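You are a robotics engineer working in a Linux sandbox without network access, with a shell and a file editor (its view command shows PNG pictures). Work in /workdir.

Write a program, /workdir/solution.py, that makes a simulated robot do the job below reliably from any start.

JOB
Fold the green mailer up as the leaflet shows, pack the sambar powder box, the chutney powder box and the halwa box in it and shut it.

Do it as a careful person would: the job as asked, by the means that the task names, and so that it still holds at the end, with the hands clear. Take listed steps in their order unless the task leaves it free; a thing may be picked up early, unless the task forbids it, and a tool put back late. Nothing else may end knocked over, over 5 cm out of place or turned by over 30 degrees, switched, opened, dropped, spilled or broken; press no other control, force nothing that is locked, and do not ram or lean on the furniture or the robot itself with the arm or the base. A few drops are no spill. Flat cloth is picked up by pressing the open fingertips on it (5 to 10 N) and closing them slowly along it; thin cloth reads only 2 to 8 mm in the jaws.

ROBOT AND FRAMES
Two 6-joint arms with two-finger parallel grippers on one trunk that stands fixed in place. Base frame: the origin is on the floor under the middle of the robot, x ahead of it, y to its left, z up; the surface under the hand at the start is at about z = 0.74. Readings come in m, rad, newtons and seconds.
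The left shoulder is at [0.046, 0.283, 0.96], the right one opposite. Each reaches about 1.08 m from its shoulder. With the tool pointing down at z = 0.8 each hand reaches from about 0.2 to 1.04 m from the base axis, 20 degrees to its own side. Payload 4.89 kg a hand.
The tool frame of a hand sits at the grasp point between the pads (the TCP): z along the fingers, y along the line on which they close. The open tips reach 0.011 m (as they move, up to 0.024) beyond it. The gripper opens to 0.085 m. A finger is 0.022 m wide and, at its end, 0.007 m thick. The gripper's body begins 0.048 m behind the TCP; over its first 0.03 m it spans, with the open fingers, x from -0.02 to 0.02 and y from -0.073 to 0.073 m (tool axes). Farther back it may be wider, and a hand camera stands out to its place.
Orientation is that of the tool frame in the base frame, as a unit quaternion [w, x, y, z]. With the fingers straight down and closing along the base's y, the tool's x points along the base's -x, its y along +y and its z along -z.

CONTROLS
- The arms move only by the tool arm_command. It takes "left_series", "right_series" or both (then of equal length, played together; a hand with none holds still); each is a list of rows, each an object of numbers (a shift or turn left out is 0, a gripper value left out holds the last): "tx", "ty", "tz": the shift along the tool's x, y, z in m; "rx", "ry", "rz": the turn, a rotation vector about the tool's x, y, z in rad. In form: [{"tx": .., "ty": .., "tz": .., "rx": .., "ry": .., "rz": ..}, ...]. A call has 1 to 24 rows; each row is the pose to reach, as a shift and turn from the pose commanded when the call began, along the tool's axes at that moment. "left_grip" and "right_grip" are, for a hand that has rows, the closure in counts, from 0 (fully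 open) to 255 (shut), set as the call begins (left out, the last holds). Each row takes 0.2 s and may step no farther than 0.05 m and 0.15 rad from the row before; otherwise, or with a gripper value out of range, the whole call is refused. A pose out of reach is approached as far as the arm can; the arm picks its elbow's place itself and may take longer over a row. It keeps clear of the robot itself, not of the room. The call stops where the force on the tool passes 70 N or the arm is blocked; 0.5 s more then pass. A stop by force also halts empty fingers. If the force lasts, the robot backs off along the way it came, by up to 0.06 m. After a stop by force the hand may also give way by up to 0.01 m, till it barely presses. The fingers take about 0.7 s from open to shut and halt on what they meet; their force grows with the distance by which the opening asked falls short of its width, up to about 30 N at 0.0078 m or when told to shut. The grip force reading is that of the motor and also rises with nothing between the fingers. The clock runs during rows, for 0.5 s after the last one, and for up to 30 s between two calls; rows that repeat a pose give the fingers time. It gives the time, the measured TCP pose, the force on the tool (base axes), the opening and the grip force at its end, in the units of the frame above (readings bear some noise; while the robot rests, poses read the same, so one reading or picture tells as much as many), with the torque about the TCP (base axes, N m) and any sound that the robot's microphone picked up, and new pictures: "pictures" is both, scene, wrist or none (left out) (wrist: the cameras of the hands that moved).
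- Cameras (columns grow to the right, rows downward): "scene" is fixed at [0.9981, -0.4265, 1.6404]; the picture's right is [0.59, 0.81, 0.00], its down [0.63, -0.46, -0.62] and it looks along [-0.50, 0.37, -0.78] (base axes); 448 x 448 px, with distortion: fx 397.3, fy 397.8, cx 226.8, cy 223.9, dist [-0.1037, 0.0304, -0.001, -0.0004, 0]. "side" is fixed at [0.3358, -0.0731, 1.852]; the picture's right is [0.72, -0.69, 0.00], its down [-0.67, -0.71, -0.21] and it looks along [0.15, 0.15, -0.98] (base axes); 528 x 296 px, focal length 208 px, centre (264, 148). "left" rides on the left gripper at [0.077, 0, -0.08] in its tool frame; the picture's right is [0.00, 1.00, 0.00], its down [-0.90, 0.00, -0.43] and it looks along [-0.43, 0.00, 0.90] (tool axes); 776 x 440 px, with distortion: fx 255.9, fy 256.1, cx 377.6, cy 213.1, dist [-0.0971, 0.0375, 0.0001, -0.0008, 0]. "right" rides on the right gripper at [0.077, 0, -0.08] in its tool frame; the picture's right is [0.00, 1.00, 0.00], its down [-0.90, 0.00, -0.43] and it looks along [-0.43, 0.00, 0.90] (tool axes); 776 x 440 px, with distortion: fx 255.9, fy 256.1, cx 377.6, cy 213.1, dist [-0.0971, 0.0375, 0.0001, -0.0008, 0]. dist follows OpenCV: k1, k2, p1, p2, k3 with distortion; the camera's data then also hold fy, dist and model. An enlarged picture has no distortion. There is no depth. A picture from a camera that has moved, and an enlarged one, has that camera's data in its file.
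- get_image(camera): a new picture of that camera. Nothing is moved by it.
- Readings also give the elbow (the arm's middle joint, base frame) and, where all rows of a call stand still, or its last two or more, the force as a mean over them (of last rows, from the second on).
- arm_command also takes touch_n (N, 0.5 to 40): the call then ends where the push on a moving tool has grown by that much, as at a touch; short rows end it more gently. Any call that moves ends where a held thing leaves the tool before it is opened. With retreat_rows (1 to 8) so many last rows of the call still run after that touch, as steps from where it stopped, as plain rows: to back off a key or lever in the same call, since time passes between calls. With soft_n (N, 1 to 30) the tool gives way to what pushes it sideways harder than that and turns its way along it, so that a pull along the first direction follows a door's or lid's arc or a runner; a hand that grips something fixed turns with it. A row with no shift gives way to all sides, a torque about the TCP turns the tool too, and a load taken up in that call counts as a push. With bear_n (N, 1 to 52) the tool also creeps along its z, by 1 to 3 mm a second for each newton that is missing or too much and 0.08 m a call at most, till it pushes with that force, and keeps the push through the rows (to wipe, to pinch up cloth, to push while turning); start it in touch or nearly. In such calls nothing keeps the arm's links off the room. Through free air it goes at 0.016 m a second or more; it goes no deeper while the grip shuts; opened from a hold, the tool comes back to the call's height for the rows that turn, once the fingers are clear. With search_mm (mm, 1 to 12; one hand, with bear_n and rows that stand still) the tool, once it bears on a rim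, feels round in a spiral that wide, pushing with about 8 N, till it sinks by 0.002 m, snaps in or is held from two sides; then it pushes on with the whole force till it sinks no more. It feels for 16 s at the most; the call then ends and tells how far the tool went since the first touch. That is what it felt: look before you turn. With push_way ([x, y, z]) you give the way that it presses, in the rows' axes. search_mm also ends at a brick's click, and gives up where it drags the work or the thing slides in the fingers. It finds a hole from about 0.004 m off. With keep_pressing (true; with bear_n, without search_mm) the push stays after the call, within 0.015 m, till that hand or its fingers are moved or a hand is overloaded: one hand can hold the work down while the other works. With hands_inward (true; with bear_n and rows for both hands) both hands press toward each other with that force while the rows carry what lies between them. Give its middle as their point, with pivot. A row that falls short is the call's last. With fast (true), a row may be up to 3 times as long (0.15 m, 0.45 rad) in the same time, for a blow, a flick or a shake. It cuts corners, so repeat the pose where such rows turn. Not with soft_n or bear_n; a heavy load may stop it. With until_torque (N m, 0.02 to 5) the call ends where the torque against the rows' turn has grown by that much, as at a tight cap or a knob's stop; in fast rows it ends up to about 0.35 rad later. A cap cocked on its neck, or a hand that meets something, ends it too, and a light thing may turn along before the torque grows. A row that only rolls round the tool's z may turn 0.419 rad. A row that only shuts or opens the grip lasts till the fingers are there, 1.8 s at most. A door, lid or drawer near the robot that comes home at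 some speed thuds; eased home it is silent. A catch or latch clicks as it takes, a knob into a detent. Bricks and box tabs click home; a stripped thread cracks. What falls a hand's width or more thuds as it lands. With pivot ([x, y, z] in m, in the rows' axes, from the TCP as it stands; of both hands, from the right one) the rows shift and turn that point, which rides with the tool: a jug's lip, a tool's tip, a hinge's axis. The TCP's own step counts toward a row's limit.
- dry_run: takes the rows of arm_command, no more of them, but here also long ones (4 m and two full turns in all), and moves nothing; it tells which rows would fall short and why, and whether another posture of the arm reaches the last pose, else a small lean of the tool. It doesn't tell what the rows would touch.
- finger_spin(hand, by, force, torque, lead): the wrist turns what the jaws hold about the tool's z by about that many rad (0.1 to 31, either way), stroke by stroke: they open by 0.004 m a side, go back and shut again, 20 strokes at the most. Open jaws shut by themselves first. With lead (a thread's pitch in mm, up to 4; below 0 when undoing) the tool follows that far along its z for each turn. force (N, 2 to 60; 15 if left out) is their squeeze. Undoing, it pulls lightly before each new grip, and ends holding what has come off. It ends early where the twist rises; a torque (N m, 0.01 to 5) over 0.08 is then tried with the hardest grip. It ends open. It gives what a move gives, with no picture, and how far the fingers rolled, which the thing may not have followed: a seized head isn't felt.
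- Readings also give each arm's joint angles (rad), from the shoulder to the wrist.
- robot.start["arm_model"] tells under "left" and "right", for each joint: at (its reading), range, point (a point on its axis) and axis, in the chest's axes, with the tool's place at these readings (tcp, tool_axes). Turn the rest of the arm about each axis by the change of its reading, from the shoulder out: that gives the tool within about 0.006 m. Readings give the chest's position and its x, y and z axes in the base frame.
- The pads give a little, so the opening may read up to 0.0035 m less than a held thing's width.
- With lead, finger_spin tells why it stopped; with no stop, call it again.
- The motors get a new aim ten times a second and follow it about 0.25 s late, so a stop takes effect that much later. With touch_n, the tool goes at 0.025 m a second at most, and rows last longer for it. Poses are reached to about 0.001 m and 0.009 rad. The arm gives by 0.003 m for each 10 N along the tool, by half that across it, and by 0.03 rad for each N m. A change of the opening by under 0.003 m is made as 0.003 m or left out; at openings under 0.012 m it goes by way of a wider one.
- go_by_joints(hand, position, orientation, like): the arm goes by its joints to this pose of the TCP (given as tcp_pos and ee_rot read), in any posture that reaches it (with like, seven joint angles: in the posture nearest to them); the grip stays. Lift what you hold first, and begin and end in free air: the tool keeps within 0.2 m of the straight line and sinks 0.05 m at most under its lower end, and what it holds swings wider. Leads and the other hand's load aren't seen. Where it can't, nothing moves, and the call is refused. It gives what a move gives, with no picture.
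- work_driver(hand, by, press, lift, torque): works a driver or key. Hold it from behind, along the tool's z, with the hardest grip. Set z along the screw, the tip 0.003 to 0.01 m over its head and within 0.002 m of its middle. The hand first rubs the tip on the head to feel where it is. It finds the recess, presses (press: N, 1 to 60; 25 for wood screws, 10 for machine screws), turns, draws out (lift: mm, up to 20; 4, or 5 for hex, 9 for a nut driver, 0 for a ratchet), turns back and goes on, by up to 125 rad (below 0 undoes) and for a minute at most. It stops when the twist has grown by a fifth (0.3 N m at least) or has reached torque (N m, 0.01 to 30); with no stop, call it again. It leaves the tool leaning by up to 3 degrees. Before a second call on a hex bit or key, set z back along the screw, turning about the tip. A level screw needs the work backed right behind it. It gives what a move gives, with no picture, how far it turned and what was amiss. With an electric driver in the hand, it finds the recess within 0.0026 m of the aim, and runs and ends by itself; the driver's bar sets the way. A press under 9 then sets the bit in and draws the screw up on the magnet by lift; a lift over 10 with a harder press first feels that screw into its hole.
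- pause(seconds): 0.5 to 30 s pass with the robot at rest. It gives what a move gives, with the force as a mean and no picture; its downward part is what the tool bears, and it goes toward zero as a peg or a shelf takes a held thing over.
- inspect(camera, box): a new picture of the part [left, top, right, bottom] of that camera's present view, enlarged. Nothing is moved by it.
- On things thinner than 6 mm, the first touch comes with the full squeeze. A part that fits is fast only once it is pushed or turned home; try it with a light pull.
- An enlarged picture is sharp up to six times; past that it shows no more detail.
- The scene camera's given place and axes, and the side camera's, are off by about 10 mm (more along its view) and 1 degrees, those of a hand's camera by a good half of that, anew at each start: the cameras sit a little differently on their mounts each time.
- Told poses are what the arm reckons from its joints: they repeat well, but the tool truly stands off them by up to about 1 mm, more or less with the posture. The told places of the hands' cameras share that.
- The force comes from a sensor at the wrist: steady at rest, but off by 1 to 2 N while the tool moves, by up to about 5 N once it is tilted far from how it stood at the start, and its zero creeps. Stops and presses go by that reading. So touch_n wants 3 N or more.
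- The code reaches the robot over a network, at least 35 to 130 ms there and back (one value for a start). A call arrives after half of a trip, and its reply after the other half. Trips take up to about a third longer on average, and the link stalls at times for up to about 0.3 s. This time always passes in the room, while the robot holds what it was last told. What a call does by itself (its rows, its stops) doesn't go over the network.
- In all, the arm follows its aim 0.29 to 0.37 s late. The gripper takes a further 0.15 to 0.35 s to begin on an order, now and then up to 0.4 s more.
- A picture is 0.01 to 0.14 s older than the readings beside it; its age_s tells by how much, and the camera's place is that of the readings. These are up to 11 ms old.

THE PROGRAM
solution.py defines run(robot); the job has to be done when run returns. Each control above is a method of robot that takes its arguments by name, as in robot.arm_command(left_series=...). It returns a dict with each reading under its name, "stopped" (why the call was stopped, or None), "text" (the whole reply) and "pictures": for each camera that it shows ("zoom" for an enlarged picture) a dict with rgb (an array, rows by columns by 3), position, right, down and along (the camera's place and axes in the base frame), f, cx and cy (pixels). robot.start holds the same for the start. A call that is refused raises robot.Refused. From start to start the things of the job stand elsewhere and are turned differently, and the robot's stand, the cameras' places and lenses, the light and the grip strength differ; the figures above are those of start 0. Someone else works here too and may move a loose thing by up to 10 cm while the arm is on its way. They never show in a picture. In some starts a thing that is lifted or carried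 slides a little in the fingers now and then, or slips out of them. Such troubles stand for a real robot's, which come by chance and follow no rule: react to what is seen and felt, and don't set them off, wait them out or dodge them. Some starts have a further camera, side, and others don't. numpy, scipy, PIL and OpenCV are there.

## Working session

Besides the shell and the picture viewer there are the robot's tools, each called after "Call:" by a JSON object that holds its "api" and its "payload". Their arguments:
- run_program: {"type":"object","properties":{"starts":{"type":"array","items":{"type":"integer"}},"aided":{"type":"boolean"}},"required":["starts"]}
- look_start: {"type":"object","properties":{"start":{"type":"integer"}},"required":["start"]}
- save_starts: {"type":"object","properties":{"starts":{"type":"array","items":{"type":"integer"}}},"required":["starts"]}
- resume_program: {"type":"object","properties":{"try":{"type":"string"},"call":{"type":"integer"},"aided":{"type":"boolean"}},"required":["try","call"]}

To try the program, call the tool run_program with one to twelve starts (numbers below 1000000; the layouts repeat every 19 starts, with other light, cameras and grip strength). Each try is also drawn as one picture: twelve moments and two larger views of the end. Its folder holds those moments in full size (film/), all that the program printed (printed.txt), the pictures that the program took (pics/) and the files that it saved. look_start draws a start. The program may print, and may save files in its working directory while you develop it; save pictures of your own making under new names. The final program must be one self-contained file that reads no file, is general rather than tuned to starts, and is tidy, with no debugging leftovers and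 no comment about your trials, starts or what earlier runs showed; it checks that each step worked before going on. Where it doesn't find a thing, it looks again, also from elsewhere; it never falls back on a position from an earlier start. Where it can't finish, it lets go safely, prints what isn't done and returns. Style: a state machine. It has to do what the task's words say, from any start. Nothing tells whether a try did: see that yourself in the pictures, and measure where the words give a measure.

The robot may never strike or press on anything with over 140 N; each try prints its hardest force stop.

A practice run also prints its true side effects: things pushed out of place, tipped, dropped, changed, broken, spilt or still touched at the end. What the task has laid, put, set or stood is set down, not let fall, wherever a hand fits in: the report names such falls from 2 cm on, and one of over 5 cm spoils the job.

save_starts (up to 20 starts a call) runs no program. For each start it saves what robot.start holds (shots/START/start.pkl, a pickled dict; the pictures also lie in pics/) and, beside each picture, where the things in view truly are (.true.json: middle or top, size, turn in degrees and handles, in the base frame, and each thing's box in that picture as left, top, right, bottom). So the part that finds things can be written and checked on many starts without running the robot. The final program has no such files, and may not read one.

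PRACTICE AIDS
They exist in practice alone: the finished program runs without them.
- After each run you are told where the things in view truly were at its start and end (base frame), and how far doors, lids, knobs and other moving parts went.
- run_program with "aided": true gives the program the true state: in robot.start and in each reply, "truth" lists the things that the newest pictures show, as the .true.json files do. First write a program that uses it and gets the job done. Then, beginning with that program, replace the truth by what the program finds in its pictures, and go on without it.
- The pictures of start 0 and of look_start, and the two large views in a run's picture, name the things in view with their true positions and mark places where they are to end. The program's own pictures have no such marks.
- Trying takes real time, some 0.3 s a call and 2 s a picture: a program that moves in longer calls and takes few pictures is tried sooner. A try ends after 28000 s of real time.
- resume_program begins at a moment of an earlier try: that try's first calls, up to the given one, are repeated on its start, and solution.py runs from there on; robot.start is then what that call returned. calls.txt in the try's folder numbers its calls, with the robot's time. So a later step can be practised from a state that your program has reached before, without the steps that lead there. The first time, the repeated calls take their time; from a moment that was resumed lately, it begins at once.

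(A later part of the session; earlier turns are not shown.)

Call:
{"api": "run_program", "payload": {"starts": [6], "aided": true}}

```text
start 6: the program ran to its end; ended at 2 s after 9 calls; force stops 0; side effects: none; picture: runs/002_start6/film.png
truly, at the start (base frame, m): green mailer middle [0.487, 0.069, 0.741], turned -173.0 degrees; sambar powder box middle [0.415, 0.257, 0.75], turned 151.0 degrees; green mailer inside top [0.488, 0.065, 0.743], turned -173.0 degrees; chutney powder box middle [0.417, 0.399, 0.75], turned -63.0 degrees; halwa box middle [0.337, -0.437, 0.75], turned 161.0 degrees; green mailer left lid wing middle [0.628, -0.099, 0.741], turned to 0.0 degrees (shut 90.0, open 0.0); leaflet middle [0.83, -0.115, 0.873], turned -91.0 degrees; green mailer tuck flap middle [0.518, -0.198, 0.741], turned to -0.0 degrees (shut 90.0, open 0.0); green mailer lid middle [0.508, -0.112, 0.741], turned to -0.0 degrees (shut 90.0, open 0.0); green mailer left back ear middle [0.629, -0.006, 0.741], turned to 0.0 degrees (shut 90.0, open 0.0); green mailer back wall middle [0.498, -0.022, 0.741], turned to -0.0 degrees (shut 90.0, open 0.0); green mailer left outer wall middle [0.626, 0.085, 0.741], turned to -0.0 degrees (shut 90.0, open 0.0); green mailer right lid wing middle [0.388, -0.127, 0.741], turned to 0.0 degrees (shut 90.0, open 0.0); green mailer left wall top middle [0.661, 0.089, 0.741], turned to 0.0 degrees (shut 90.0, open 0.0); green mailer left front ear middle [0.608, 0.174, 0.741], turned to -0.0 degrees (shut 90.0, open 0.0); green mailer left inner wall middle [0.695, 0.093, 0.741], turned to 0.0 degrees (shut 90.0, open 0.0)
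truly, at the end (base frame, m): green mailer middle [0.487, 0.069, 0.741], turned -173.0 degrees; sambar powder box middle [0.415, 0.257, 0.75], turned 151.0 degrees; green mailer inside top [0.488, 0.065, 0.743], turned -173.0 degrees; chutney powder box middle [0.417, 0.399, 0.75], turned -63.0 degrees; halwa box middle [0.337, -0.437, 0.75], turned 161.0 degrees; leaflet middle [0.83, -0.115, 0.873], turned -91.0 degrees; green mailer left lid wing middle [0.628, -0.099, 0.741], turned to 0.0 degrees (shut 90.0, open 0.0); green mailer left back ear middle [0.629, -0.006, 0.741], turned to 0.0 degrees (shut 90.0, open 0.0); green mailer lid middle [0.508, -0.112, 0.741], turned to -0.0 degrees (shut 90.0, open 0.0); green mailer tuck flap middle [0.518, -0.198, 0.741], turned to -0.0 degrees (shut 90.0, open 0.0); green mailer back wall middle [0.498, -0.022, 0.741], turned to -0.0 degrees (shut 90.0, open 0.0); green mailer left outer wall middle [0.626, 0.085, 0.741], turned to -0.0 degrees (shut 90.0, open 0.0); green mailer left wall top middle [0.661, 0.089, 0.741], turned to 0.0 degrees (shut 90.0, open 0.0); green mailer left inner wall middle [0.695, 0.093, 0.741], turned to 0.0 degrees (shut 90.0, open 0.0); green mailer left front ear middle [0.608, 0.174, 0.741], turned to -0.0 degrees (shut 90.0, open 0.0); green mailer front wall middle [0.477, 0.16, 0.741], turned to 0.0 degrees (shut 90.0, open 0.0)
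truly, parts that move: green mailer left lid wing turns from 90 (shut) to 0 (open) degrees: 0 at the start, 0 to 0 on the way, 0 at the end; green mailer tuck flap turns from 90 (shut) to 0 (open) degrees: -0 at the start, -0 to -0 on the way, -0 at the end; green mailer lid turns from 90 (shut) to 0 (open) degrees: -0 at the start, -0 to -0 on the way, -0 at the end; green mailer left back ear turns from 90 (shut) to 0 (open) degrees: 0 at the start, 0 to 0 on the way, 0 at the end; green mailer back wall turns from 90 (shut) to 0 (open) degrees: -0 at the start, -0 to -0 on the way, -0 at the end; green mailer left outer wall turns from 90 (shut) to 0 (open) degrees: -0 at the start, -0 to -0 on the way, -0 at the end; green mailer right lid wing turns from 90 (shut) to 0 (open) degrees: 0 at the start, 0 to 0 on the way, 0 at the end; green mailer left wall top turns from 90 (shut) to 0 (open) degrees: 0 at the start, 0 to 0 on the way, 0 at the end
2, 0.094], 'yaw': -173.0}
{'name': 'chutney powder box', 'centre': [0.417, 0.399, 0.75], 'size': [0.075, 0.05, 0.02], 'yaw': -63.0, 'tilt': 0, 'foot_top_z': [0.74, 0.76]}
{'name': 'halwa box', 'centre': [0.337, -0.437, 0.75], 'size': [0.085, 0.05, 0.02], 'yaw': 161.0, 'tilt': 0, 'foot_top_z': [0.74, 0.76]}
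{'name': 'leaflet', 'centre': [0.83, -0.115, 0.873], 'size': [0.42, 0.193, 0.265], 'yaw': -91.0, 'tilt': 0, 'foot_top_z': [0.74, 1.005]}
{'name': 'green mailer left lid wing', 'centre': [0.628, -0.099, 0.741], 'handles': [[0.652, -0.109, 0.741]], 'moves': 'turns', 'axis': [0.11, -0.99, 0.0], 'pivot': [0.604, -0.099, 0.741], 'now': 0.0, 'shut_open': [90.0, 0.0]}
{'name': 'green mailer left back ear', 'centre': [0.629, -0.006, 0.741], 'handles': [[0.649, 0.0, 0.741]], 'moves': 'turns', 'axis': [0.11, -0.99, 0.0], 'pivot': [0.602, -0.011, 0.741], 'now': 0.0, 'shut_open': [90.0, 0.0]}
{'name': 'green mailer lid', 'centre': [0.508, -0.112, 0.741], 'moves': 'turns', 'axis': [-0.99, -0.11, 0.0], 'pivot': [0.501, -0.054, 0.741], 'now': -0.0, 'shut_open': [90.0, 0.0]}
{'name': 'green mailer tuck flap', 'centre': [0.518, -0.198, 0.741], 'handles': [[0.52, -0.218, 0.741]], 'moves': 'turns', 'axis': [-0.99, -0.11, 0.0], 'pivot': [0.515, -0.17, 0.741], 'now': -0.0, 'shut_open': [90.0, 0.0]}
{'name': 'green mailer back wall', 'centre': [0.498, -0.022, 0.741], 'moves': 'turns', 'axis': [-0.99, -0.11, 0.0], 'pivot': [0.494, 0.009, 0.741], 'now': -0.0, 'shut_open': [90.0, 0.0]}
{'name': 'green mailer left outer wall', 'centre': [0.626, 0.085, 0.741], 'moves': 'turns', 'axis': [0.11, -0.99, 0.0], 'pivot': [0.595, 0.081, 0.741], 'now': -0.0, 'shut_open': [90.0, 0.0]}
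{'name': 'green mailer left wall top', 'centre': [0.661, 0.089, 0.741], 'moves': 'turns', 'axis': [0.11, -0.99, 0.0], 'pivot': [0.657, 0.089, 0.741], 'now': 0.0, 'shut_open': [90.0, 0.0]}
{'name': 'green mailer left inner wall', 'centre': [0.695, 0.093, 0.741], 'handles': [[0.718, 0.096, 0.741]], 'moves': 'turns', 'axis': [0.11, -0.99, 0.0], 'pivot': [0.664, 0.089, 0.741], 'now': 0.0, 'shut_open': [90.0, 0.0]}
{'name': 'green mailer left front ear', 'centre': [0.608, 0.174, 0.741], 'handles': [[0.63, 0.173, 0.741]], 'moves': 'turns', 'axis': [0.11, -0.99, 0.0], 'pivot': [0.581, 0.173, 0.741], 'now': -0.0, 'shut_open': [90.0, 0.0]}
{'name': 'green mailer front wall', 'centre': [0.477, 0.16, 0.741], 'moves': 'turns', 'axis': [0.99, 0.11, 0.0], 'pivot': [0.48, 0.129, 0.741], 'now': 0.0, 'shut_open': [90.0, 0.0]}
```

```bash
cd /workdir; ls -R runs/002_start6; cat runs/002_start6/calls.txt; cd runs/002_start6/pics; python3 -c "
from PIL import Image
import glob
for f in sorted(glob.glob('*.png')): print(f,Image.open(f).size)"
```

```text
runs/002_start6:
calls.txt
film
film.png
pics
printed.txt
solution.py

runs/002_start6/film:
00_0s.png
01_0s.png
02_0s.png
03_0s.png
04_0s.png
05_0s.png
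06_2s.png
07_2s.png
08_2s.png
09_2s.png
10_2s.png
11_2s.png

runs/002_start6/pics:
000_left.json
000_left.png
000_right.json
000_right.png
000_scene.json
000_scene.png
000_side.json
000_side.png
001_zoom.json
001_zoom.png
002_zoom.json
002_zoom.png
003_zoom.json
003_zoom.png
004_zoom.json
004_zoom.png
005_zoom.json
005_zoom.png
006_zoom.json
006_zoom.png
008_right.json
008_right.png
009_zoom.json
009_zoom.png
1 0.1 s inspect
2 0.1 s inspect
3 0.2 s inspect
4 0.2 s inspect
5 0.3 s inspect
6 0.4 s inspect
7 1.9 s go_by_joints
8 2.0 s get_image
9 2.0 s inspect
000_left.png (776, 440)
000_right.png (776, 440)
000_scene.png (448, 448)
000_side.png (528, 296)
001_zoom.png (448, 448)
002_zoom.png (448, 448)
003_zoom.png (448, 448)
004_zoom.png (448, 448)
005_zoom.png (448, 448)
006_zoom.png (448, 448)
008_right.png (776, 440)
009_zoom.png (776, 443)
```

View /workdir/runs/002_start6/pics/009_zoom.png

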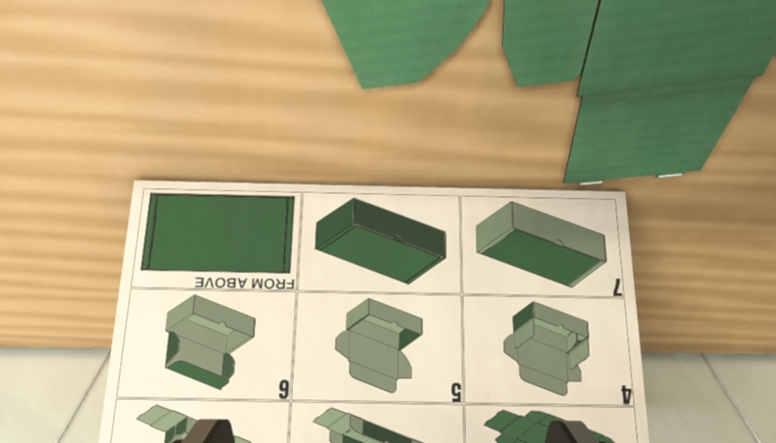

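View /workdir/runs/002_start6/pics/008_right.png

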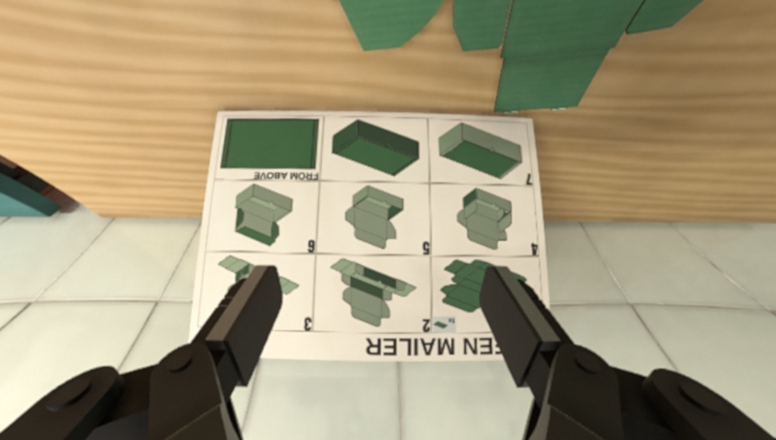

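View /workdir/runs/002_start6/pics/006_zoom.png

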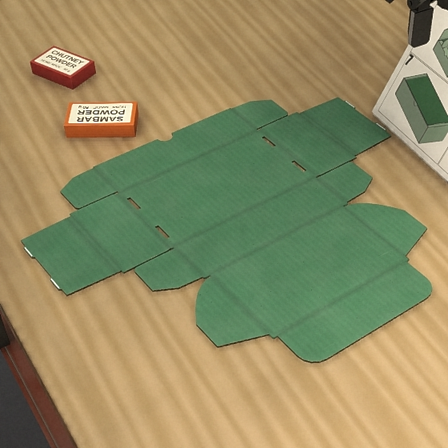

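View /workdir/runs/002_start6/film.png

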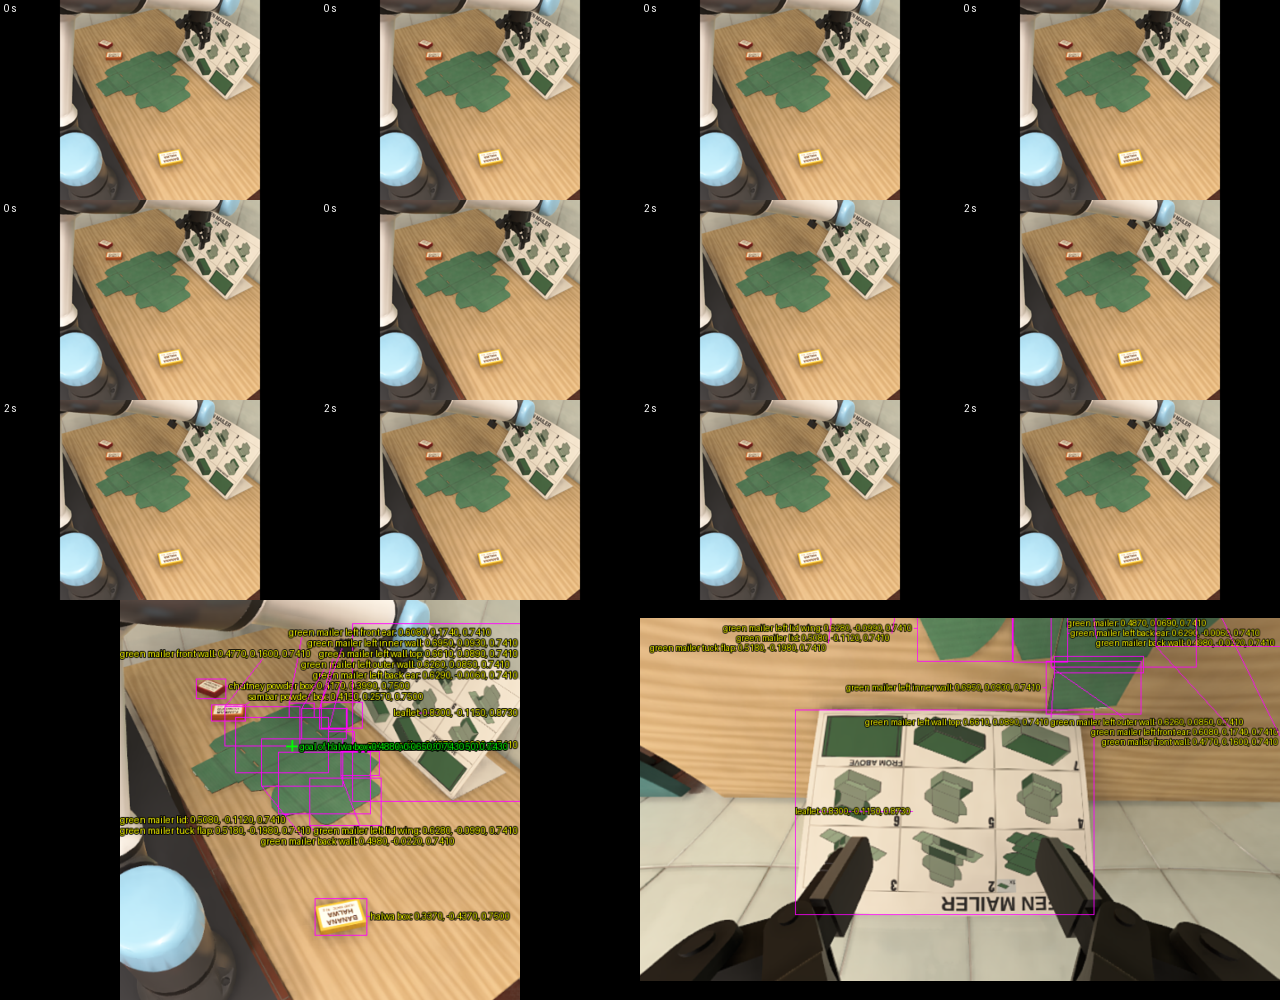

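```bash
cd /workdir; cat > solution.py <<'EOF'
import numpy as np, json
from scipy.spatial.transform import Rotation as Rot
def q2R(q): return Rot.from_quat([q[1],q[2],q[3],q[0]]).as_matrix()
def R2q(R):
    q=Rot.from_matrix(R).as_quat(); return [float(q[3]),float(q[0]),float(q[1]),float(q[2])]
def run(robot):
    s=robot.start
    D=np.array([[-1,0,0],[0,1,0],[0,0,-1.]])
    R=Rot.from_euler('y',-45,degrees=True).as_matrix()@D
    r=robot.go_by_joints(hand='right',position=[0.68,-0.11,1.05],orientation=R2q(R))
    r=robot.get_image(camera='right')
    for y in (0,70,140,210):
        robot.inspect(camera='right',box=[230,y,520,y+110])
    r=robot.go_by_joints(hand='right',position=[0.5,-0.4,1.05],orientation=R2q(D))
    R=Rot.from_euler('y',20,degrees=True).as_matrix()@D
    r=robot.go_by_joints(hand='left',position=[0.55,0.03,1.0],orientation=R2q(R))
    r=robot.get_image(camera='left')
    json.dump(r['truth'],open('t.json','w'))
    robot.inspect(camera='left',box=[130,0,640,290])
    robot.inspect(camera='left',box=[130,0,400,150])
    robot.inspect(camera='left',box=[370,0,640,150])
    robot.inspect(camera='left',box=[130,130,400,280])
    robot.inspect(camera='left',box=[370,130,640,280])
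EOF
```

```text
(no output)
```

Call:
{"api": "run_program", "payload": {"starts": [6], "aided": true}}

```text
start 6: the program ran to its end; ended at 6 s after 14 calls; force stops 0; side effects: none; picture: runs/003_start6/film.png
truly, at the start (base frame, m): green mailer middle [0.487, 0.069, 0.741], turned -173.0 degrees; sambar powder box middle [0.415, 0.257, 0.75], turned 151.0 degrees; green mailer inside top [0.488, 0.065, 0.743], turned -173.0 degrees; chutney powder box middle [0.417, 0.399, 0.75], turned -63.0 degrees; halwa box middle [0.337, -0.437, 0.75], turned 161.0 degrees; green mailer left lid wing middle [0.628, -0.099, 0.741], turned to 0.0 degrees (shut 90.0, open 0.0); leaflet middle [0.83, -0.115, 0.873], turned -91.0 degrees; green mailer tuck flap middle [0.518, -0.198, 0.741], turned to -0.0 degrees (shut 90.0, open 0.0); green mailer lid middle [0.508, -0.112, 0.741], turned to -0.0 degrees (shut 90.0, open 0.0); green mailer left back ear middle [0.629, -0.006, 0.741], turned to 0.0 degrees (shut 90.0, open 0.0); green mailer back wall middle [0.498, -0.022, 0.741], turned to -0.0 degrees (shut 90.0, open 0.0); green mailer left outer wall middle [0.626, 0.085, 0.741], turned to -0.0 degrees (shut 90.0, open 0.0); green mailer right lid wing middle [0.388, -0.127, 0.741], turned to 0.0 degrees (shut 90.0, open 0.0); green mailer left wall top middle [0.661, 0.089, 0.741], turned to 0.0 degrees (shut 90.0, open 0.0); green mailer left front ear middle [0.608, 0.174, 0.741], turned to -0.0 degrees (shut 90.0, open 0.0); green mailer left inner wall middle [0.695, 0.093, 0.741], turned to 0.0 degrees (shut 90.0, open 0.0)
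truly, at the end (base frame, m): green mailer middle [0.487, 0.069, 0.741], turned -173.0 degrees; sambar powder box middle [0.415, 0.257, 0.75], turned 151.0 degrees; green mailer inside top [0.488, 0.065, 0.743], turned -173.0 degrees; chutney powder box middle [0.417, 0.399, 0.75], turned -63.0 degrees; halwa box middle [0.337, -0.437, 0.75], turned 161.0 degrees; green mailer back wall middle [0.498, -0.022, 0.741], turned to -0.0 degrees (shut 90.0, open 0.0); green mailer left back ear middle [0.629, -0.006, 0.741], turned to 0.0 degrees (shut 90.0, open 0.0); green mailer left outer wall middle [0.626, 0.085, 0.741], turned to -0.0 degrees (shut 90.0, open 0.0); green mailer left wall top middle [0.661, 0.089, 0.741], turned to 0.0 degrees (shut 90.0, open 0.0); green mailer lid middle [0.508, -0.112, 0.741], turned to -0.0 degrees (shut 90.0, open 0.0); green mailer front wall middle [0.477, 0.16, 0.741], turned to 0.0 degrees (shut 90.0, open 0.0); green mailer left lid wing middle [0.628, -0.099, 0.741], turned to 0.0 degrees (shut 90.0, open 0.0); green mailer left front ear middle [0.608, 0.174, 0.741], turned to -0.0 degrees (shut 90.0, open 0.0); green mailer left inner wall middle [0.695, 0.093, 0.741], turned to 0.0 degrees (shut 90.0, open 0.0); green mailer right back ear middle [0.366, -0.036, 0.741], turned to 0.0 degrees (shut 90.0, open 0.0); green mailer right outer wall middle [0.348, 0.053, 0.741], turned to -0.0 degrees (shut 90.0, open 0.0)
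truly, parts that move: green mailer left lid wing turns from 90 (shut) to 0 (open) degrees: 0 at the start, 0 to 0 on the way, 0 at the end; green mailer tuck flap turns from 90 (shut) to 0 (open) degrees: -0 at the start, -0 to -0 on the way, -0 at the end; green mailer lid turns from 90 (shut) to 0 (open) degrees: -0 at the start, -0 to -0 on the way, -0 at the end; green mailer left back ear turns from 90 (shut) to 0 (open) degrees: 0 at the start, 0 to 0 on the way, 0 at the end; green mailer back wall turns from 90 (shut) to 0 (open) degrees: -0 at the start, -0 to -0 on the way, -0 at the end; green mailer left outer wall turns from 90 (shut) to 0 (open) degrees: -0 at the start, -0 to -0 on the way, -0 at the end; green mailer right lid wing turns from 90 (shut) to 0 (open) degrees: 0 at the start, 0 to 0 on the way, 0 at the end; green mailer left wall top turns from 90 (shut) to 0 (open) degrees: 0 at the start, 0 to 0 on the way, 0 at the end
```

```bash
cd /workdir/runs/003_start6; ls . pics; python3 -c "
from PIL import Image
ims=[Image.open(f'pics/{i:03d}_zoom.png') for i in (3,4,5,6)]
print([i.size for i in ims])
m=Image.new('RGB',(776,443*3))
for k,i in enumerate(ims[::-1][1:]): m.paste(i.rotate(180),(0,443*k))
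m.save('/tmp/a.png')"
```

```text
.:
calls.txt
film
film.png
pics
printed.txt
solution.py
t.json

pics:
000_left.json
000_left.png
000_right.json
000_right.png
000_scene.json
000_scene.png
000_side.json
000_side.png
002_right.json
002_right.png
003_zoom.json
003_zoom.png
004_zoom.json
004_zoom.png
005_zoom.json
005_zoom.png
006_zoom.json
006_zoom.png
010_left.json
010_left.png
011_zoom.json
011_zoom.png
012_zoom.json
012_zoom.png
013_zoom.json
013_zoom.png
014_zoom.json
014_zoom.png
015_zoom.json
015_zoom.png
[(776, 443), (776, 443), (776, 443), (776, 443)]
```

View /tmp/a.png

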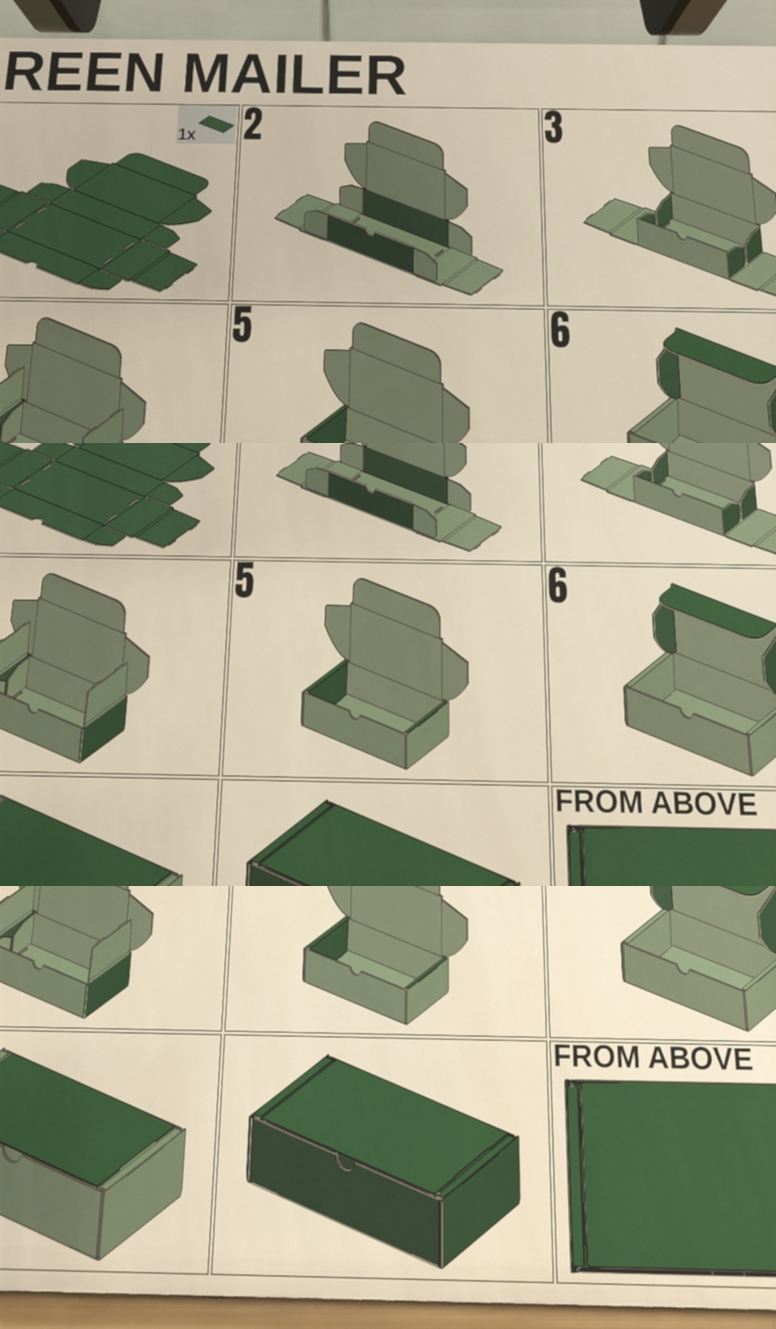

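View /workdir/runs/003_start6/pics/010_zoom.png

```text
The path /workdir/runs/003_start6/pics/010_zoom.png does not exist. Please provide a valid path.
```

View /workdir/runs/003_start6/pics/011_zoom.png

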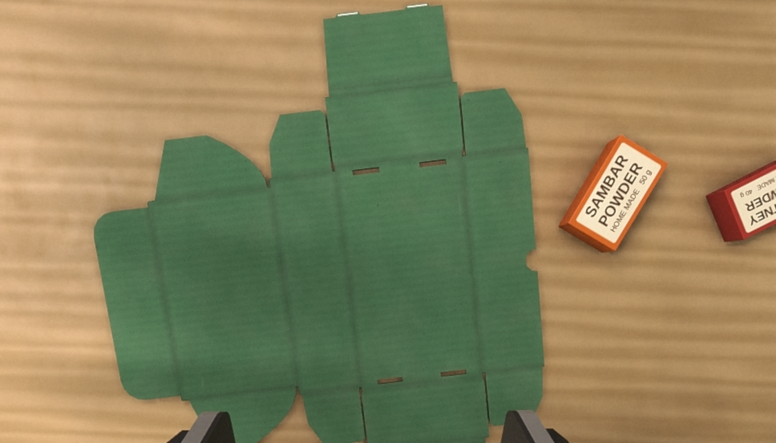

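```bash
cd /workdir; python3 -c "
import json,glob,numpy as np,collections
A=collections.defaultdict(list)
for i in range(19):
    T={}
    for f in glob.glob(f'shots/{i}/pics/*.true.json'):
        for t in json.load(open(f))['things']: T[t['name']]=t
    m=T['green mailer']
    # refine yaw
    a=np.radians(m['yaw']); c=np.array(m['centre'])
    if 'green mailer tuck flap' in T:
        d=np.array(T['green mailer tuck flap']['centre'])-c; a=np.arctan2(d[1],d[0])-np.pi/2
    else: continue
    R=np.array([[np.cos(a),np.sin(a),0],[-np.sin(a),np.cos(a),0],[0,0,1]])
    for n,t in T.items():
        if 'moves' in t:
            h=t.get('handles',[[np.nan]*3])[0]
            A[n].append(np.r_[R@(t['centre']-c),R@(t['pivot']-c),R@t['axis']/1000,R@(h-c)])
np.set_printoptions(precision=1,suppress=True,linewidth=200)
for n in sorted(A): print(n.ljust(32),len(A[n]),np.mean(A[n],0)*1000)
"; cat runs/003_start6/pics/011_zoom.json
```

```text
green mailer back wall           10 [-0.1 92.   0.  -0.1 60.2  0.   1.   0.   0.   nan  nan  nan]
green mailer front wall          3 [ -0.  -91.8   0.    0.2 -60.7   0.   -1.   -0.    0.    nan   nan   nan]
green mailer left back ear       7 [-132.    90.7    0.  -104.8   92.7    0.    -0.     1.     0.  -153.4   86.7    0. ]
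green mailer left front ear      3 [-132.2  -90.8    0.  -104.8  -93.     0.     0.     1.     0.  -153.5  -87.2    0. ]
green mailer left inner wall     6 [-209.3    0.     0.  -178.2   -0.     0.     0.     1.     0.  -232.6    0.     0. ]
green mailer left lid wing       8 [-120.6  183.3    0.   -97.1  180.6    0.    -0.     1.     0.  -143.   195.8    0. ]
green mailer left outer wall     6 [-140.    -0.1    0.  -108.4   -0.2    0.    -0.     1.     0.     nan    nan    nan]
green mailer left wall top       5 [-175.2   -0.1    0.  -171.5   -0.3    0.     0.     1.     0.     nan    nan    nan]
green mailer lid                 10 [ -0.2 182.3   0.    0.  123.4   0.    1.    0.    0.    nan   nan   nan]
green mailer right back ear      7 [131.8  90.6   0.  104.6  92.8   0.    0.   -1.    0.  153.5  86.8   0. ]
green mailer right front ear     6 [131.9 -90.9   0.  105.  -92.9   0.    0.   -1.    0.  153.4 -87.1   0. ]
green mailer right inner wall    6 [209.   -0.1   0.  178.    0.2   0.    0.   -1.    0.  232.4  -0.1   0. ]
green mailer right lid wing      8 [120.5 183.3   0.   96.9 180.8   0.    0.   -1.    0.  143.1 195.9   0. ]
green mailer right outer wall    7 [139.9   0.    0.  108.3   0.1   0.    0.   -1.    0.    nan   nan   nan]
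green mailer right wall top      7 [174.7   0.1   0.  171.3   0.    0.    0.   -1.    0.    nan   nan   nan]
green mailer tuck flap           10 [  0.  269.1   0.   -0.2 241.    0.    1.    0.    0.   -0.  289.    0. ]
{"position": [0.5058, 0.0303, 1.1018], "right": [0.002, 1.0, -0.0019], "down": [0.9952, -0.0017, 0.0977], "along": [0.0977, -0.0021, -0.9952], "f": 365.1, "cx": 375.4, "cy": 322.9, "age_s": 0.071}
```

```bash
cd /workdir; cat > dev/cam.py <<'EOF'
import numpy as np, json, cv2
from PIL import Image
def load(path):
    path=path.replace('.png','')
    c=json.load(open(path+'.json')); c['rgb']=np.array(Image.open(path+'.png').convert('RGB'))
    for k in ('position','right','down','along','dist'):
        if k in c: c[k]=np.array(c[k],float)
    return c
def project(c,P):
    d=np.asarray(P,float)-c['position']
    z=d@c['along']; z=np.where(z>1e-3,z,np.nan)
    x=d@c['right']/z; y=d@c['down']/z
    if 'dist' in c:
        k1,k2,p1,p2,k3=c['dist']; r2=x*x+y*y
        g=1+k1*r2+k2*r2*r2+k3*r2**3
        x,y=x*g+2*p1*x*y+p2*(r2+2*x*x),y*g+p1*(r2+2*y*y)+2*p2*x*y
    return np.stack([c['f']*x+c['cx'],c.get('fy',c['f'])*y+c['cy']],-1)
def rectify(c,P):
    uv=np.nan_to_num(project(c,P),nan=-10).astype(np.float32)
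    return cv2.remap(c['rgb'],uv[...,0]-0.5,uv[...,1]-0.5,cv2.INTER_LINEAR)
EOF
python3 - <<'EOF'
import sys; sys.path.insert(0,'dev')
from cam import *
xs=np.arange(1.2,0.05,-0.004); ys=np.arange(0.9,-0.9,-0.004)
X,Y=np.meshgrid(xs,ys,indexing='ij'); P=np.stack([X,Y,0*X+0.74],-1)
h,w=X.shape
M=np.zeros((h*5,w*4,3),np.uint8)
for i in range(19):
    im=rectify(load(f'shots/{i}/pics/000_side'),P).copy()
    for x in (0.2,0.4,0.6,0.8,1.0):
        r=int((1.2-x)/0.004); im[r,::3]=(0,0,255)
    for y in (-0.6,-0.3,0,0.3,0.6):
        r=int((0.9-y)/0.004); im[::3,r]=(0,0,255)
    cv2.putText(im,str(i),(5,20),0,0.7,(255,0,0),2)
    M[i//4*h:i//4*h+h,i%4*w:i%4*w+w]=im
Image.fromarray(M).save('/tmp/a.png')
EOF
```

```text
(no output)
```

View /tmp/a.png

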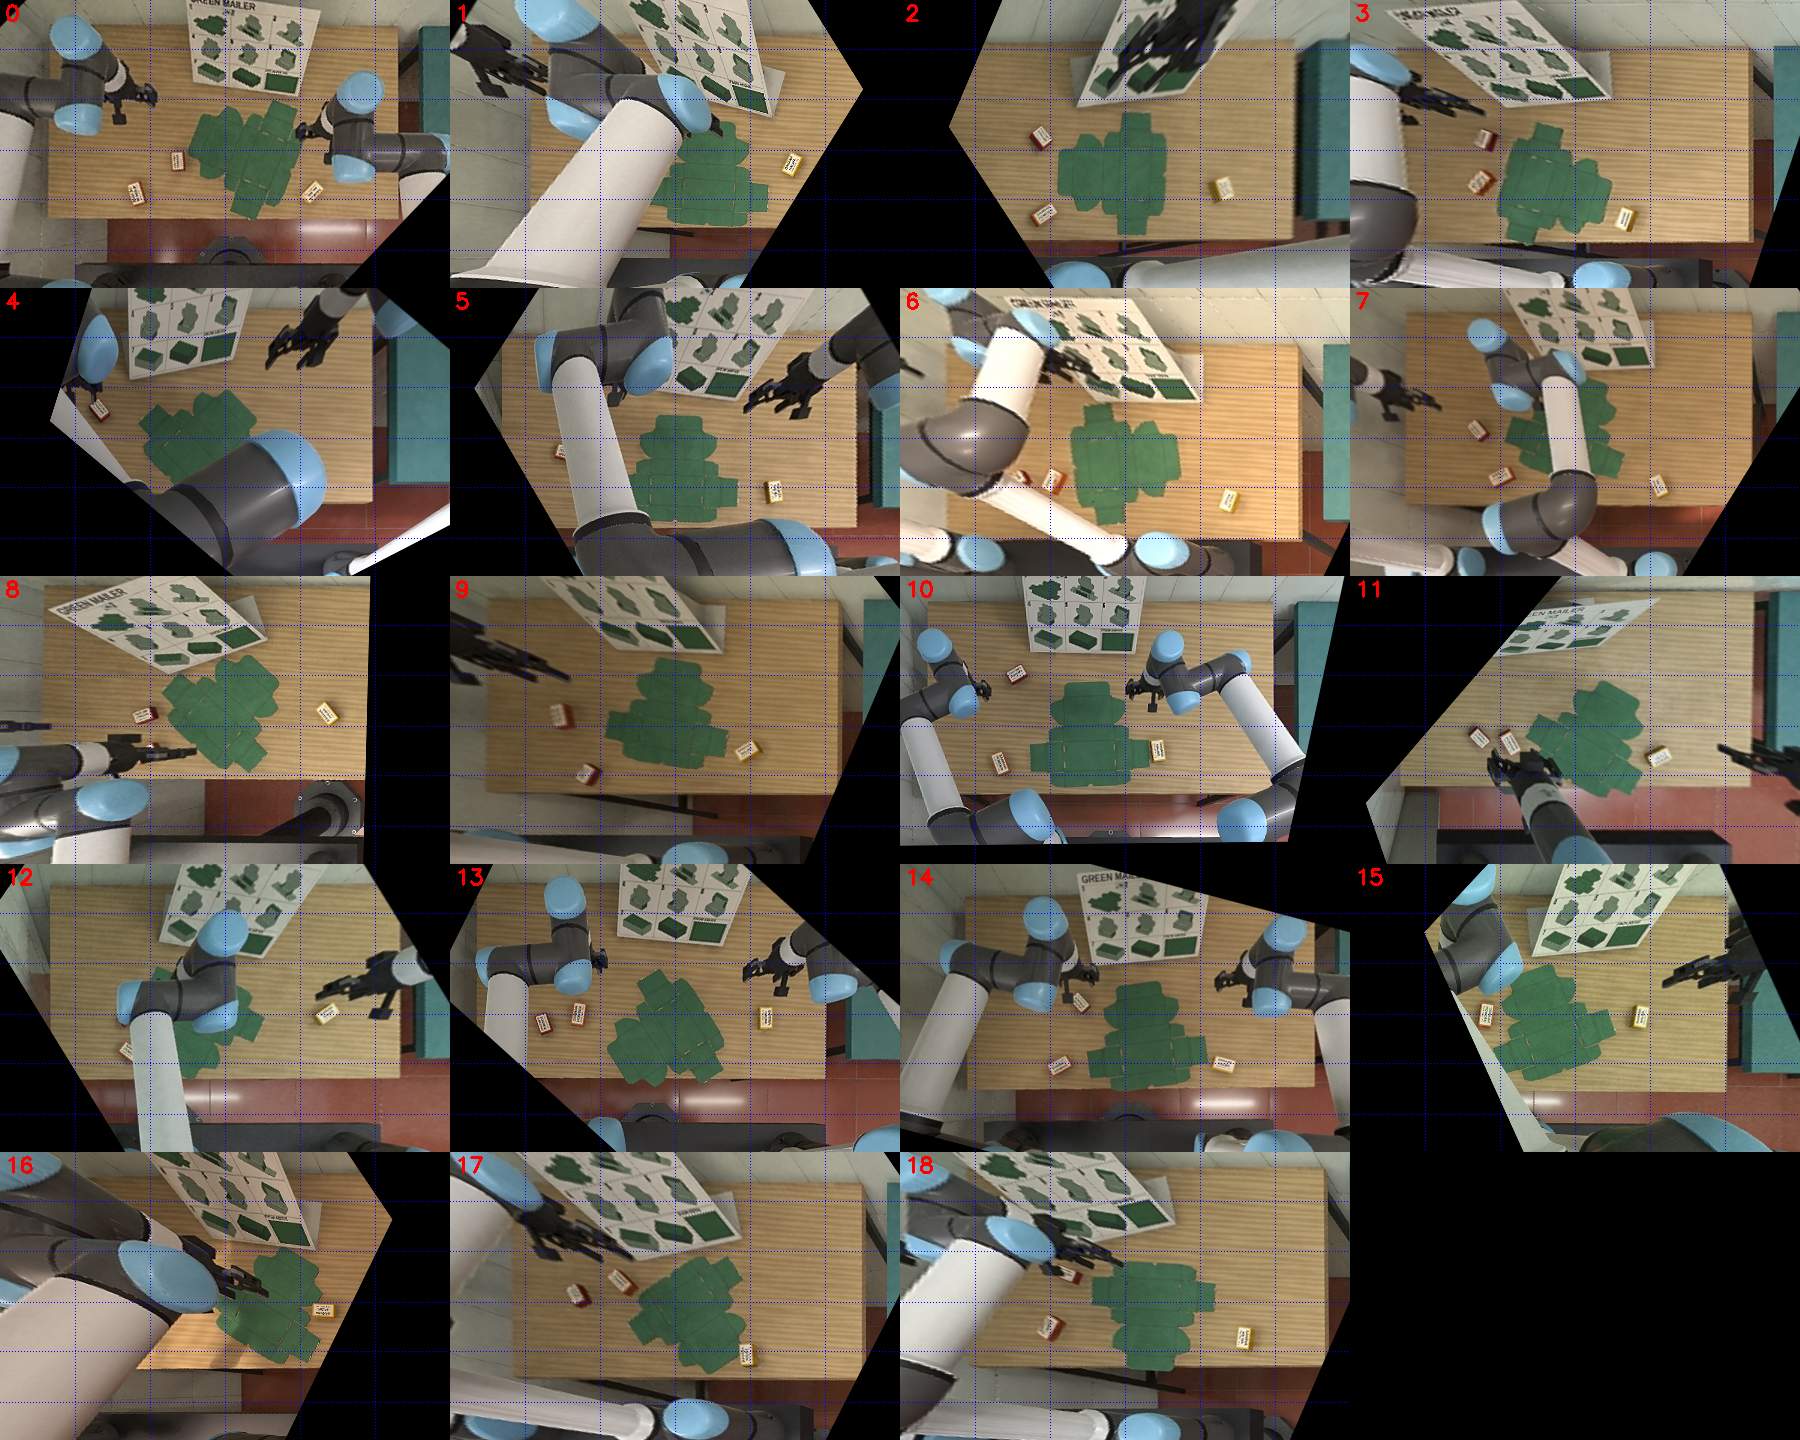

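```bash
cd /workdir; cat > dev/lib0.py <<'EOF'
import numpy as np, json, time
from scipy.spatial.transform import Rotation as Rot
np.set_printoptions(precision=4,suppress=True,linewidth=200)
def q2R(q): return Rot.from_quat([q[1],q[2],q[3],q[0]]).as_matrix()
def R2q(R):
    q=Rot.from_matrix(R).as_quat(); return [float(q[3]),float(q[0]),float(q[1]),float(q[2])]
def rot(ax,deg): return Rot.from_euler(ax,deg,degrees=True).as_matrix()
D=np.array([[-1,0,0],[0,1,0],[0,0,-1.]])
class Bot:
    def __init__(s,robot):
        s.r=robot; s.last=robot.start; s.cmd={}
        for h in ('left','right'): s.sync(h)
    def pose(s,h): return np.array(s.last[h+'_tcp_pos']),q2R(s.last[h+'_ee_rot'])
    def F(s,h): return np.array(s.last[h+'_contact_force'])
    def sync(s,h): s.cmd[h]=s.pose(h)
    def interp(s,a,b,n):
        rv=Rot.from_matrix(a[1].T@b[1]).as_rotvec()
        return [(a[0]+(b[0]-a[0])*k/n,a[1]@Rot.from_rotvec(rv*k/n).as_matrix()) for k in range(1,n+1)]
    def play(s,paths,grip={},**kw):
        n=max(len(p) for p in paths.values())
        for i in range(0,n,24):
            a=dict(kw); ends={}
            for h,p in paths.items():
                p=(list(p)+[p[-1]]*n)[i:min(i+24,n)]
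                p0,R0=s.cmd[h]
                a[h+'_series']=[dict(zip(('tx','ty','tz','rx','ry','rz'),map(float,np.r_[R0.T@(q-p0),Rot.from_matrix(R0.T@R).as_rotvec()]))) for q,R in p]
                if h in grip: a[h+'_grip']=int(grip[h])
                ends[h]=p[-1]
            s.last=s.r.arm_command(**a)
            if s.last['stopped']:
                for h in paths: s.sync(h)
                break
            s.cmd.update(ends)
        return s.last
    def line(s,h,way,step=0.045):
        a=s.cmd[h]; out=[]
        for w in way:
            b=(np.array(w[0],float),w[1] if w[1] is not None else a[1])
            n=max(1,int(np.ceil(max(np.linalg.norm(b[0]-a[0])/step,Rot.from_matrix(a[1].T@b[1]).magnitude()/0.14))))
            out+=s.interp(a,b,n); a=b
        return out
    def move(s,h,p,R=None,step=0.045,grip=None,**kw):
        return s.play({h:s.line(h,[(p,R)],step)},{} if grip is None else {h:grip},**kw)
    def rel(s,h,d,**kw): return s.move(h,s.cmd[h][0]+d,**kw)
    def show(s,h,tag=''):
        p,R=s.pose(h)
        print(tag,h,'t',s.last['time'],'p',p,'err',(p-s.cmd[h][0])*1000,'rerr',Rot.from_matrix(R@s.cmd[h][1].T).as_rotvec(),'F',s.F(h),'gap',s.last[h+'_finger_gap'],s.last['stopped'])
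    def angles(s):
        return {t['name'][13:]:t['now'] for t in s.last.get('truth',[]) if 'now' in t}
    def mailer(s):
        return [(t['centre'],t['yaw'],t['tilt']) for t in s.last.get('truth',[]) if t['name']=='green mailer']
EOF
cat > solution.py <<'EOF'
import sys; sys.path.insert(0,'/workdir/dev')
from lib0 import *
def run(robot):
    b=Bot(robot); t0=time.time()
    b.move('left',[0.5,0.10,0.95],D,grip=255); b.show('left')
    print(b.last['text']); print(b.last.keys())
    b.move('right',[0.5,-0.12,0.93],rot('x',80)@rot('z',-90)@D); b.show('right')
    robot.inspect(camera='right',box=[230,0,530,280])
    b.move('left',[0.5,0.10,0.95],rot('z',90)@D); b.show('left')
    robot.inspect(camera='right',box=[230,0,530,280])
    b.move('left',[0.5,0.10,0.95],grip=0); b.show('left')
    b.move('left',[0.5,0.10,0.95],grip=0); b.show('left')
    robot.inspect(camera='right',box=[230,0,530,280])
    b.move('left',[0.5,0.10,0.95],grip=255); b.show('left')
    b.move('right',[0.5,-0.3,0.95],D,grip=255); b.show('right')
    for p in ([0.55,0.0],[0.45,0.2]):
        b.move('left',p+[0.78]); b.show('left')
        b.move('left',p+[0.755],touch_n=4); b.show('left'); print(b.last['text'])
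        b.last=robot.pause(seconds=0.5); b.show('left')
        b.rel('left',[0,0,-0.001]); b.show('left')
        b.rel('left',[0,0,-0.001]); b.show('left')
        b.rel('left',[0,0,0.001]); b.show('left')
        b.rel('left',[0,0,0.001]); b.show('left')
        b.rel('left',[0,0,0.001]); b.show('left')
        b.rel('left',[0,0,0.001]); b.show('left')
        b.rel('left',[0,0,0.02]); b.show('left')
        print(b.angles(),b.mailer())
    print(time.time()-t0)
EOF
```

```text
(no output)
```

Call:
{"api": "run_program", "payload": {"starts": [9], "aided": true}}

```text
start 9: the program ran to its end; ended at 40 s after 30 calls; force stops 0; side effects: none; picture: runs/004_start9/film.png
truly, at the start (base frame, m): green mailer middle [0.572, 0.027, 0.741], turned -99.0 degrees; sambar powder box middle [0.634, 0.425, 0.75], turned 13.0 degrees; green mailer inside top [0.576, 0.027, 0.743], turned -99.0 degrees; chutney powder box middle [0.406, 0.319, 0.75], turned -33.0 degrees; halwa box middle [0.499, -0.309, 0.75], turned -58.0 degrees; green mailer right outer wall middle [0.55, -0.111, 0.741], turned to -0.0 degrees (shut 90.0, open 0.0); green mailer left inner wall middle [0.605, 0.234, 0.741], turned to 0.0 degrees (shut 90.0, open 0.0); green mailer right wall top middle [0.545, -0.145, 0.741], turned to 0.0 degrees (shut 90.0, open 0.0); green mailer right inner wall middle [0.539, -0.179, 0.741], turned to 0.0 degrees (shut 90.0, open 0.0); green mailer right front ear middle [0.462, -0.089, 0.741], turned to -0.0 degrees (shut 90.0, open 0.0); green mailer right back ear middle [0.641, -0.117, 0.741], turned to 0.0 degrees (shut 90.0, open 0.0); green mailer left wall top middle [0.6, 0.2, 0.741], turned to 0.0 degrees (shut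 90.0, open 0.0); green mailer front wall middle [0.482, 0.042, 0.741], turned to 0.0 degrees (shut 90.0, open 0.0); green mailer back wall middle [0.663, 0.013, 0.741], turned to -0.0 degrees (shut 90.0, open 0.0); green mailer left outer wall middle [0.594, 0.165, 0.741], turned to -0.0 degrees (shut 90.0, open 0.0); green mailer left front ear middle [0.503, 0.172, 0.741], turned to -0.0 degrees (shut 90.0, open 0.0)
truly, at the end (base frame, m): green mailer middle [0.572, 0.027, 0.741], turned -99.0 degrees; sambar powder box middle [0.634, 0.425, 0.75], turned 13.0 degrees; green mailer inside top [0.576, 0.027, 0.743], turned -99.0 degrees; chutney powder box middle [0.406, 0.319, 0.75], turned -33.0 degrees; halwa box middle [0.499, -0.309, 0.75], turned -58.0 degrees; green mailer left front ear middle [0.503, 0.172, 0.742], turned to 0.0 degrees (shut 90.0, open 0.0); green mailer left outer wall middle [0.594, 0.165, 0.742], turned to 0.0 degrees (shut 90.0, open 0.0); green mailer left wall top middle [0.6, 0.2, 0.742], turned to -0.0 degrees (shut 90.0, open 0.0); green mailer left inner wall middle [0.605, 0.234, 0.742], turned to -0.0 degrees (shut 90.0, open 0.0); green mailer front wall middle [0.482, 0.042, 0.742], turned to 0.0 degrees (shut 90.0, open 0.0); green mailer left back ear middle [0.683, 0.143, 0.741], turned to 0.0 degrees (shut 90.0, open 0.0); green mailer right inner wall middle [0.539, -0.179, 0.742], turned to -0.0 degrees (shut 90.0, open 0.0); green mailer right wall top middle [0.545, -0.145, 0.742], turned to -0.0 degrees (shut 90.0, open 0.0); green mailer right outer wall middle [0.55, -0.111, 0.742], turned to 0.0 degrees (shut 90.0, open 0.0); green mailer back wall middle [0.663, 0.013, 0.741], turned to -0.0 degrees (shut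 90.0, open 0.0); green mailer right front ear middle [0.462, -0.089, 0.742], turned to 0.0 degrees (shut 90.0, open 0.0)
truly, parts that move: green mailer right outer wall turns from 90 (shut) to 0 (open) degrees: -0 at the start, -0 to -0 on the way, 0 at the end; green mailer left inner wall turns from 90 (shut) to 0 (open) degrees: 0 at the start, 0 to 0 on the way, -0 at the end; green mailer right wall top turns from 90 (shut) to 0 (open) degrees: 0 at the start, 0 to 0 on the way, -0 at the end; green mailer right inner wall turns from 90 (shut) to 0 (open) degrees: 0 at the start, 0 to 0 on the way, -0 at the end; green mailer right front ear turns from 90 (shut) to 0 (open) degrees: -0 at the start, -0 to -0 on the way, 0 at the end; green mailer right back ear turns from 90 (shut) to 0 (open) degrees: 0 at the start, 0 to 0 on the way, 0 at the end; green mailer left wall top turns from 90 (shut) to 0 (open) degrees: 0 at the start, 0 to 0 on the way, -0 at the end; green mailer front wall turns from 90 (shut) to 0 (open) degrees: 0 at the start, 0 to 0 on the way, 0 at the end
-0.8  0.  -0.3] rerr [-0.0014 -0.0014 -0.    ] F [-0.1  0.2 -0.2] gap 0.0 None
 left t 32.5 p [0.4495 0.1999 0.7639] err [0. 0. 0.] rerr [0. 0. 0.] F [-0.2 -0.4  1.6] gap 0.0 stopped in row 1 (left hand): the force on the tool changed by as much as was asked; the commanded pose now lies on the row's line, as far along as the tool got
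time: 32.5
left_tcp_pos: [0.4495, 0.1999, 0.7639]
left_ee_rot: [0.001, -0.707, 0.708, 0.0]
left_contact_force: [-0.2, -0.4, 1.6]
left_ft_torque: [0.01, -0.06, 0.03]
left_finger_gap: 0.0
left_grip_force: 34.1
left_joint angles: [0.211, 0.367, 0.0, 2.314, 2.681, 1.573, 1.78]
left_elbow: [0.207, 0.381, 1.357]
right_tcp_pos: [0.5003, -0.3006, 0.9503]
right_ee_rot: [0.0, 0.0, 1.0, 0.0]
right_contact_force: [-0.1, 0.0, -0.1]
right_ft_torque: [-0.02, -0.03, 0.0]
right_finger_gap: 0.0
right_grip_force: 32.0
right_joint angles: [-0.033, -0.012, 0.0, 2.096, 2.084, 1.571, -0.033]
right_elbow: [0.055, -0.413, 1.385]
left joints allow a turn about the tool's z of: [4.712, -1.222]
chest position: [-0.0, -0.0001, 0.9601]
chest axes: [[1.0, 0.0, 0.0], [0.0, 1.0, 0.0], [0.0, 0.0, 1.0]]
stopped in row 1 (left hand): the force on the tool changed by as much as was asked; the commanded pose now lies on the row's line, as far along as the tool got
 left t 33.6 p [0.4494 0.1999 0.764 ] err [-0.1  0.   0.1] rerr [0. 0. 0.] F [-0.5  0.   1.1] gap 0.0 None
 left t 34.5 p [0.4494 0.1999 0.7639] err [-0.1  0.   1. ] rerr [-0.0028  0.     -0.    ] F [-1.   0.2  3.7] gap 0.0 None
 left t 35.5 p [0.4494 0.1999 0.7639] err [-0.1  0.   2. ] rerr [-0.0028  0.     -0.    ] F [-1.5  0.3  6.4] gap 0.0 None
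 left t 36.4 p [0.4494 0.1999 0.7639] err [-0.1  0.   1. ] rerr [-0.0028  0.     -0.    ] F [-0.8  0.   3.9] gap 0.0 None
 left t 37.3 p [0.4494 0.1999 0.764 ] err [-0.1  0.   0.1] rerr [0. 0. 0.] F [-0.3  0.   1.1] gap 0.0 None
 left t 38.3 p [0.4492 0.1999 0.7649] err [-0.3  0.   0. ] rerr [0. 0. 0.] F [-0.2 -0.4  0.8] gap 0.0 None
 left t 39.2 p [0.4493 0.1999 0.7662] err [-0.2  0.   0.3] rerr [0. 0. 0.] F [-0.6  0.1  0.9] gap 0.0 None
 left t 40.1 p [0.4496 0.2001 0.7859] err [0.1 0.2 0. ] rerr [-0.     -0.0028 -0.    ] F [-0.5 -0.1  0.4] gap 0.0 None
{'left front ear': 0.0, 'left outer wall': 0.0, 'left wall top': -0.0, 'left inner wall': -0.0, 'front wall': 0.0, 'left back ear': 0.0, 'right inner wall': -0.0, 'right wall top': -0.0, 'right outer wall': 0.0, 'back wall': -0.0, 'right front ear': 0.0} [([0.572, 0.027, 0.741], -99.0, 0)]
35.484408140182495
```

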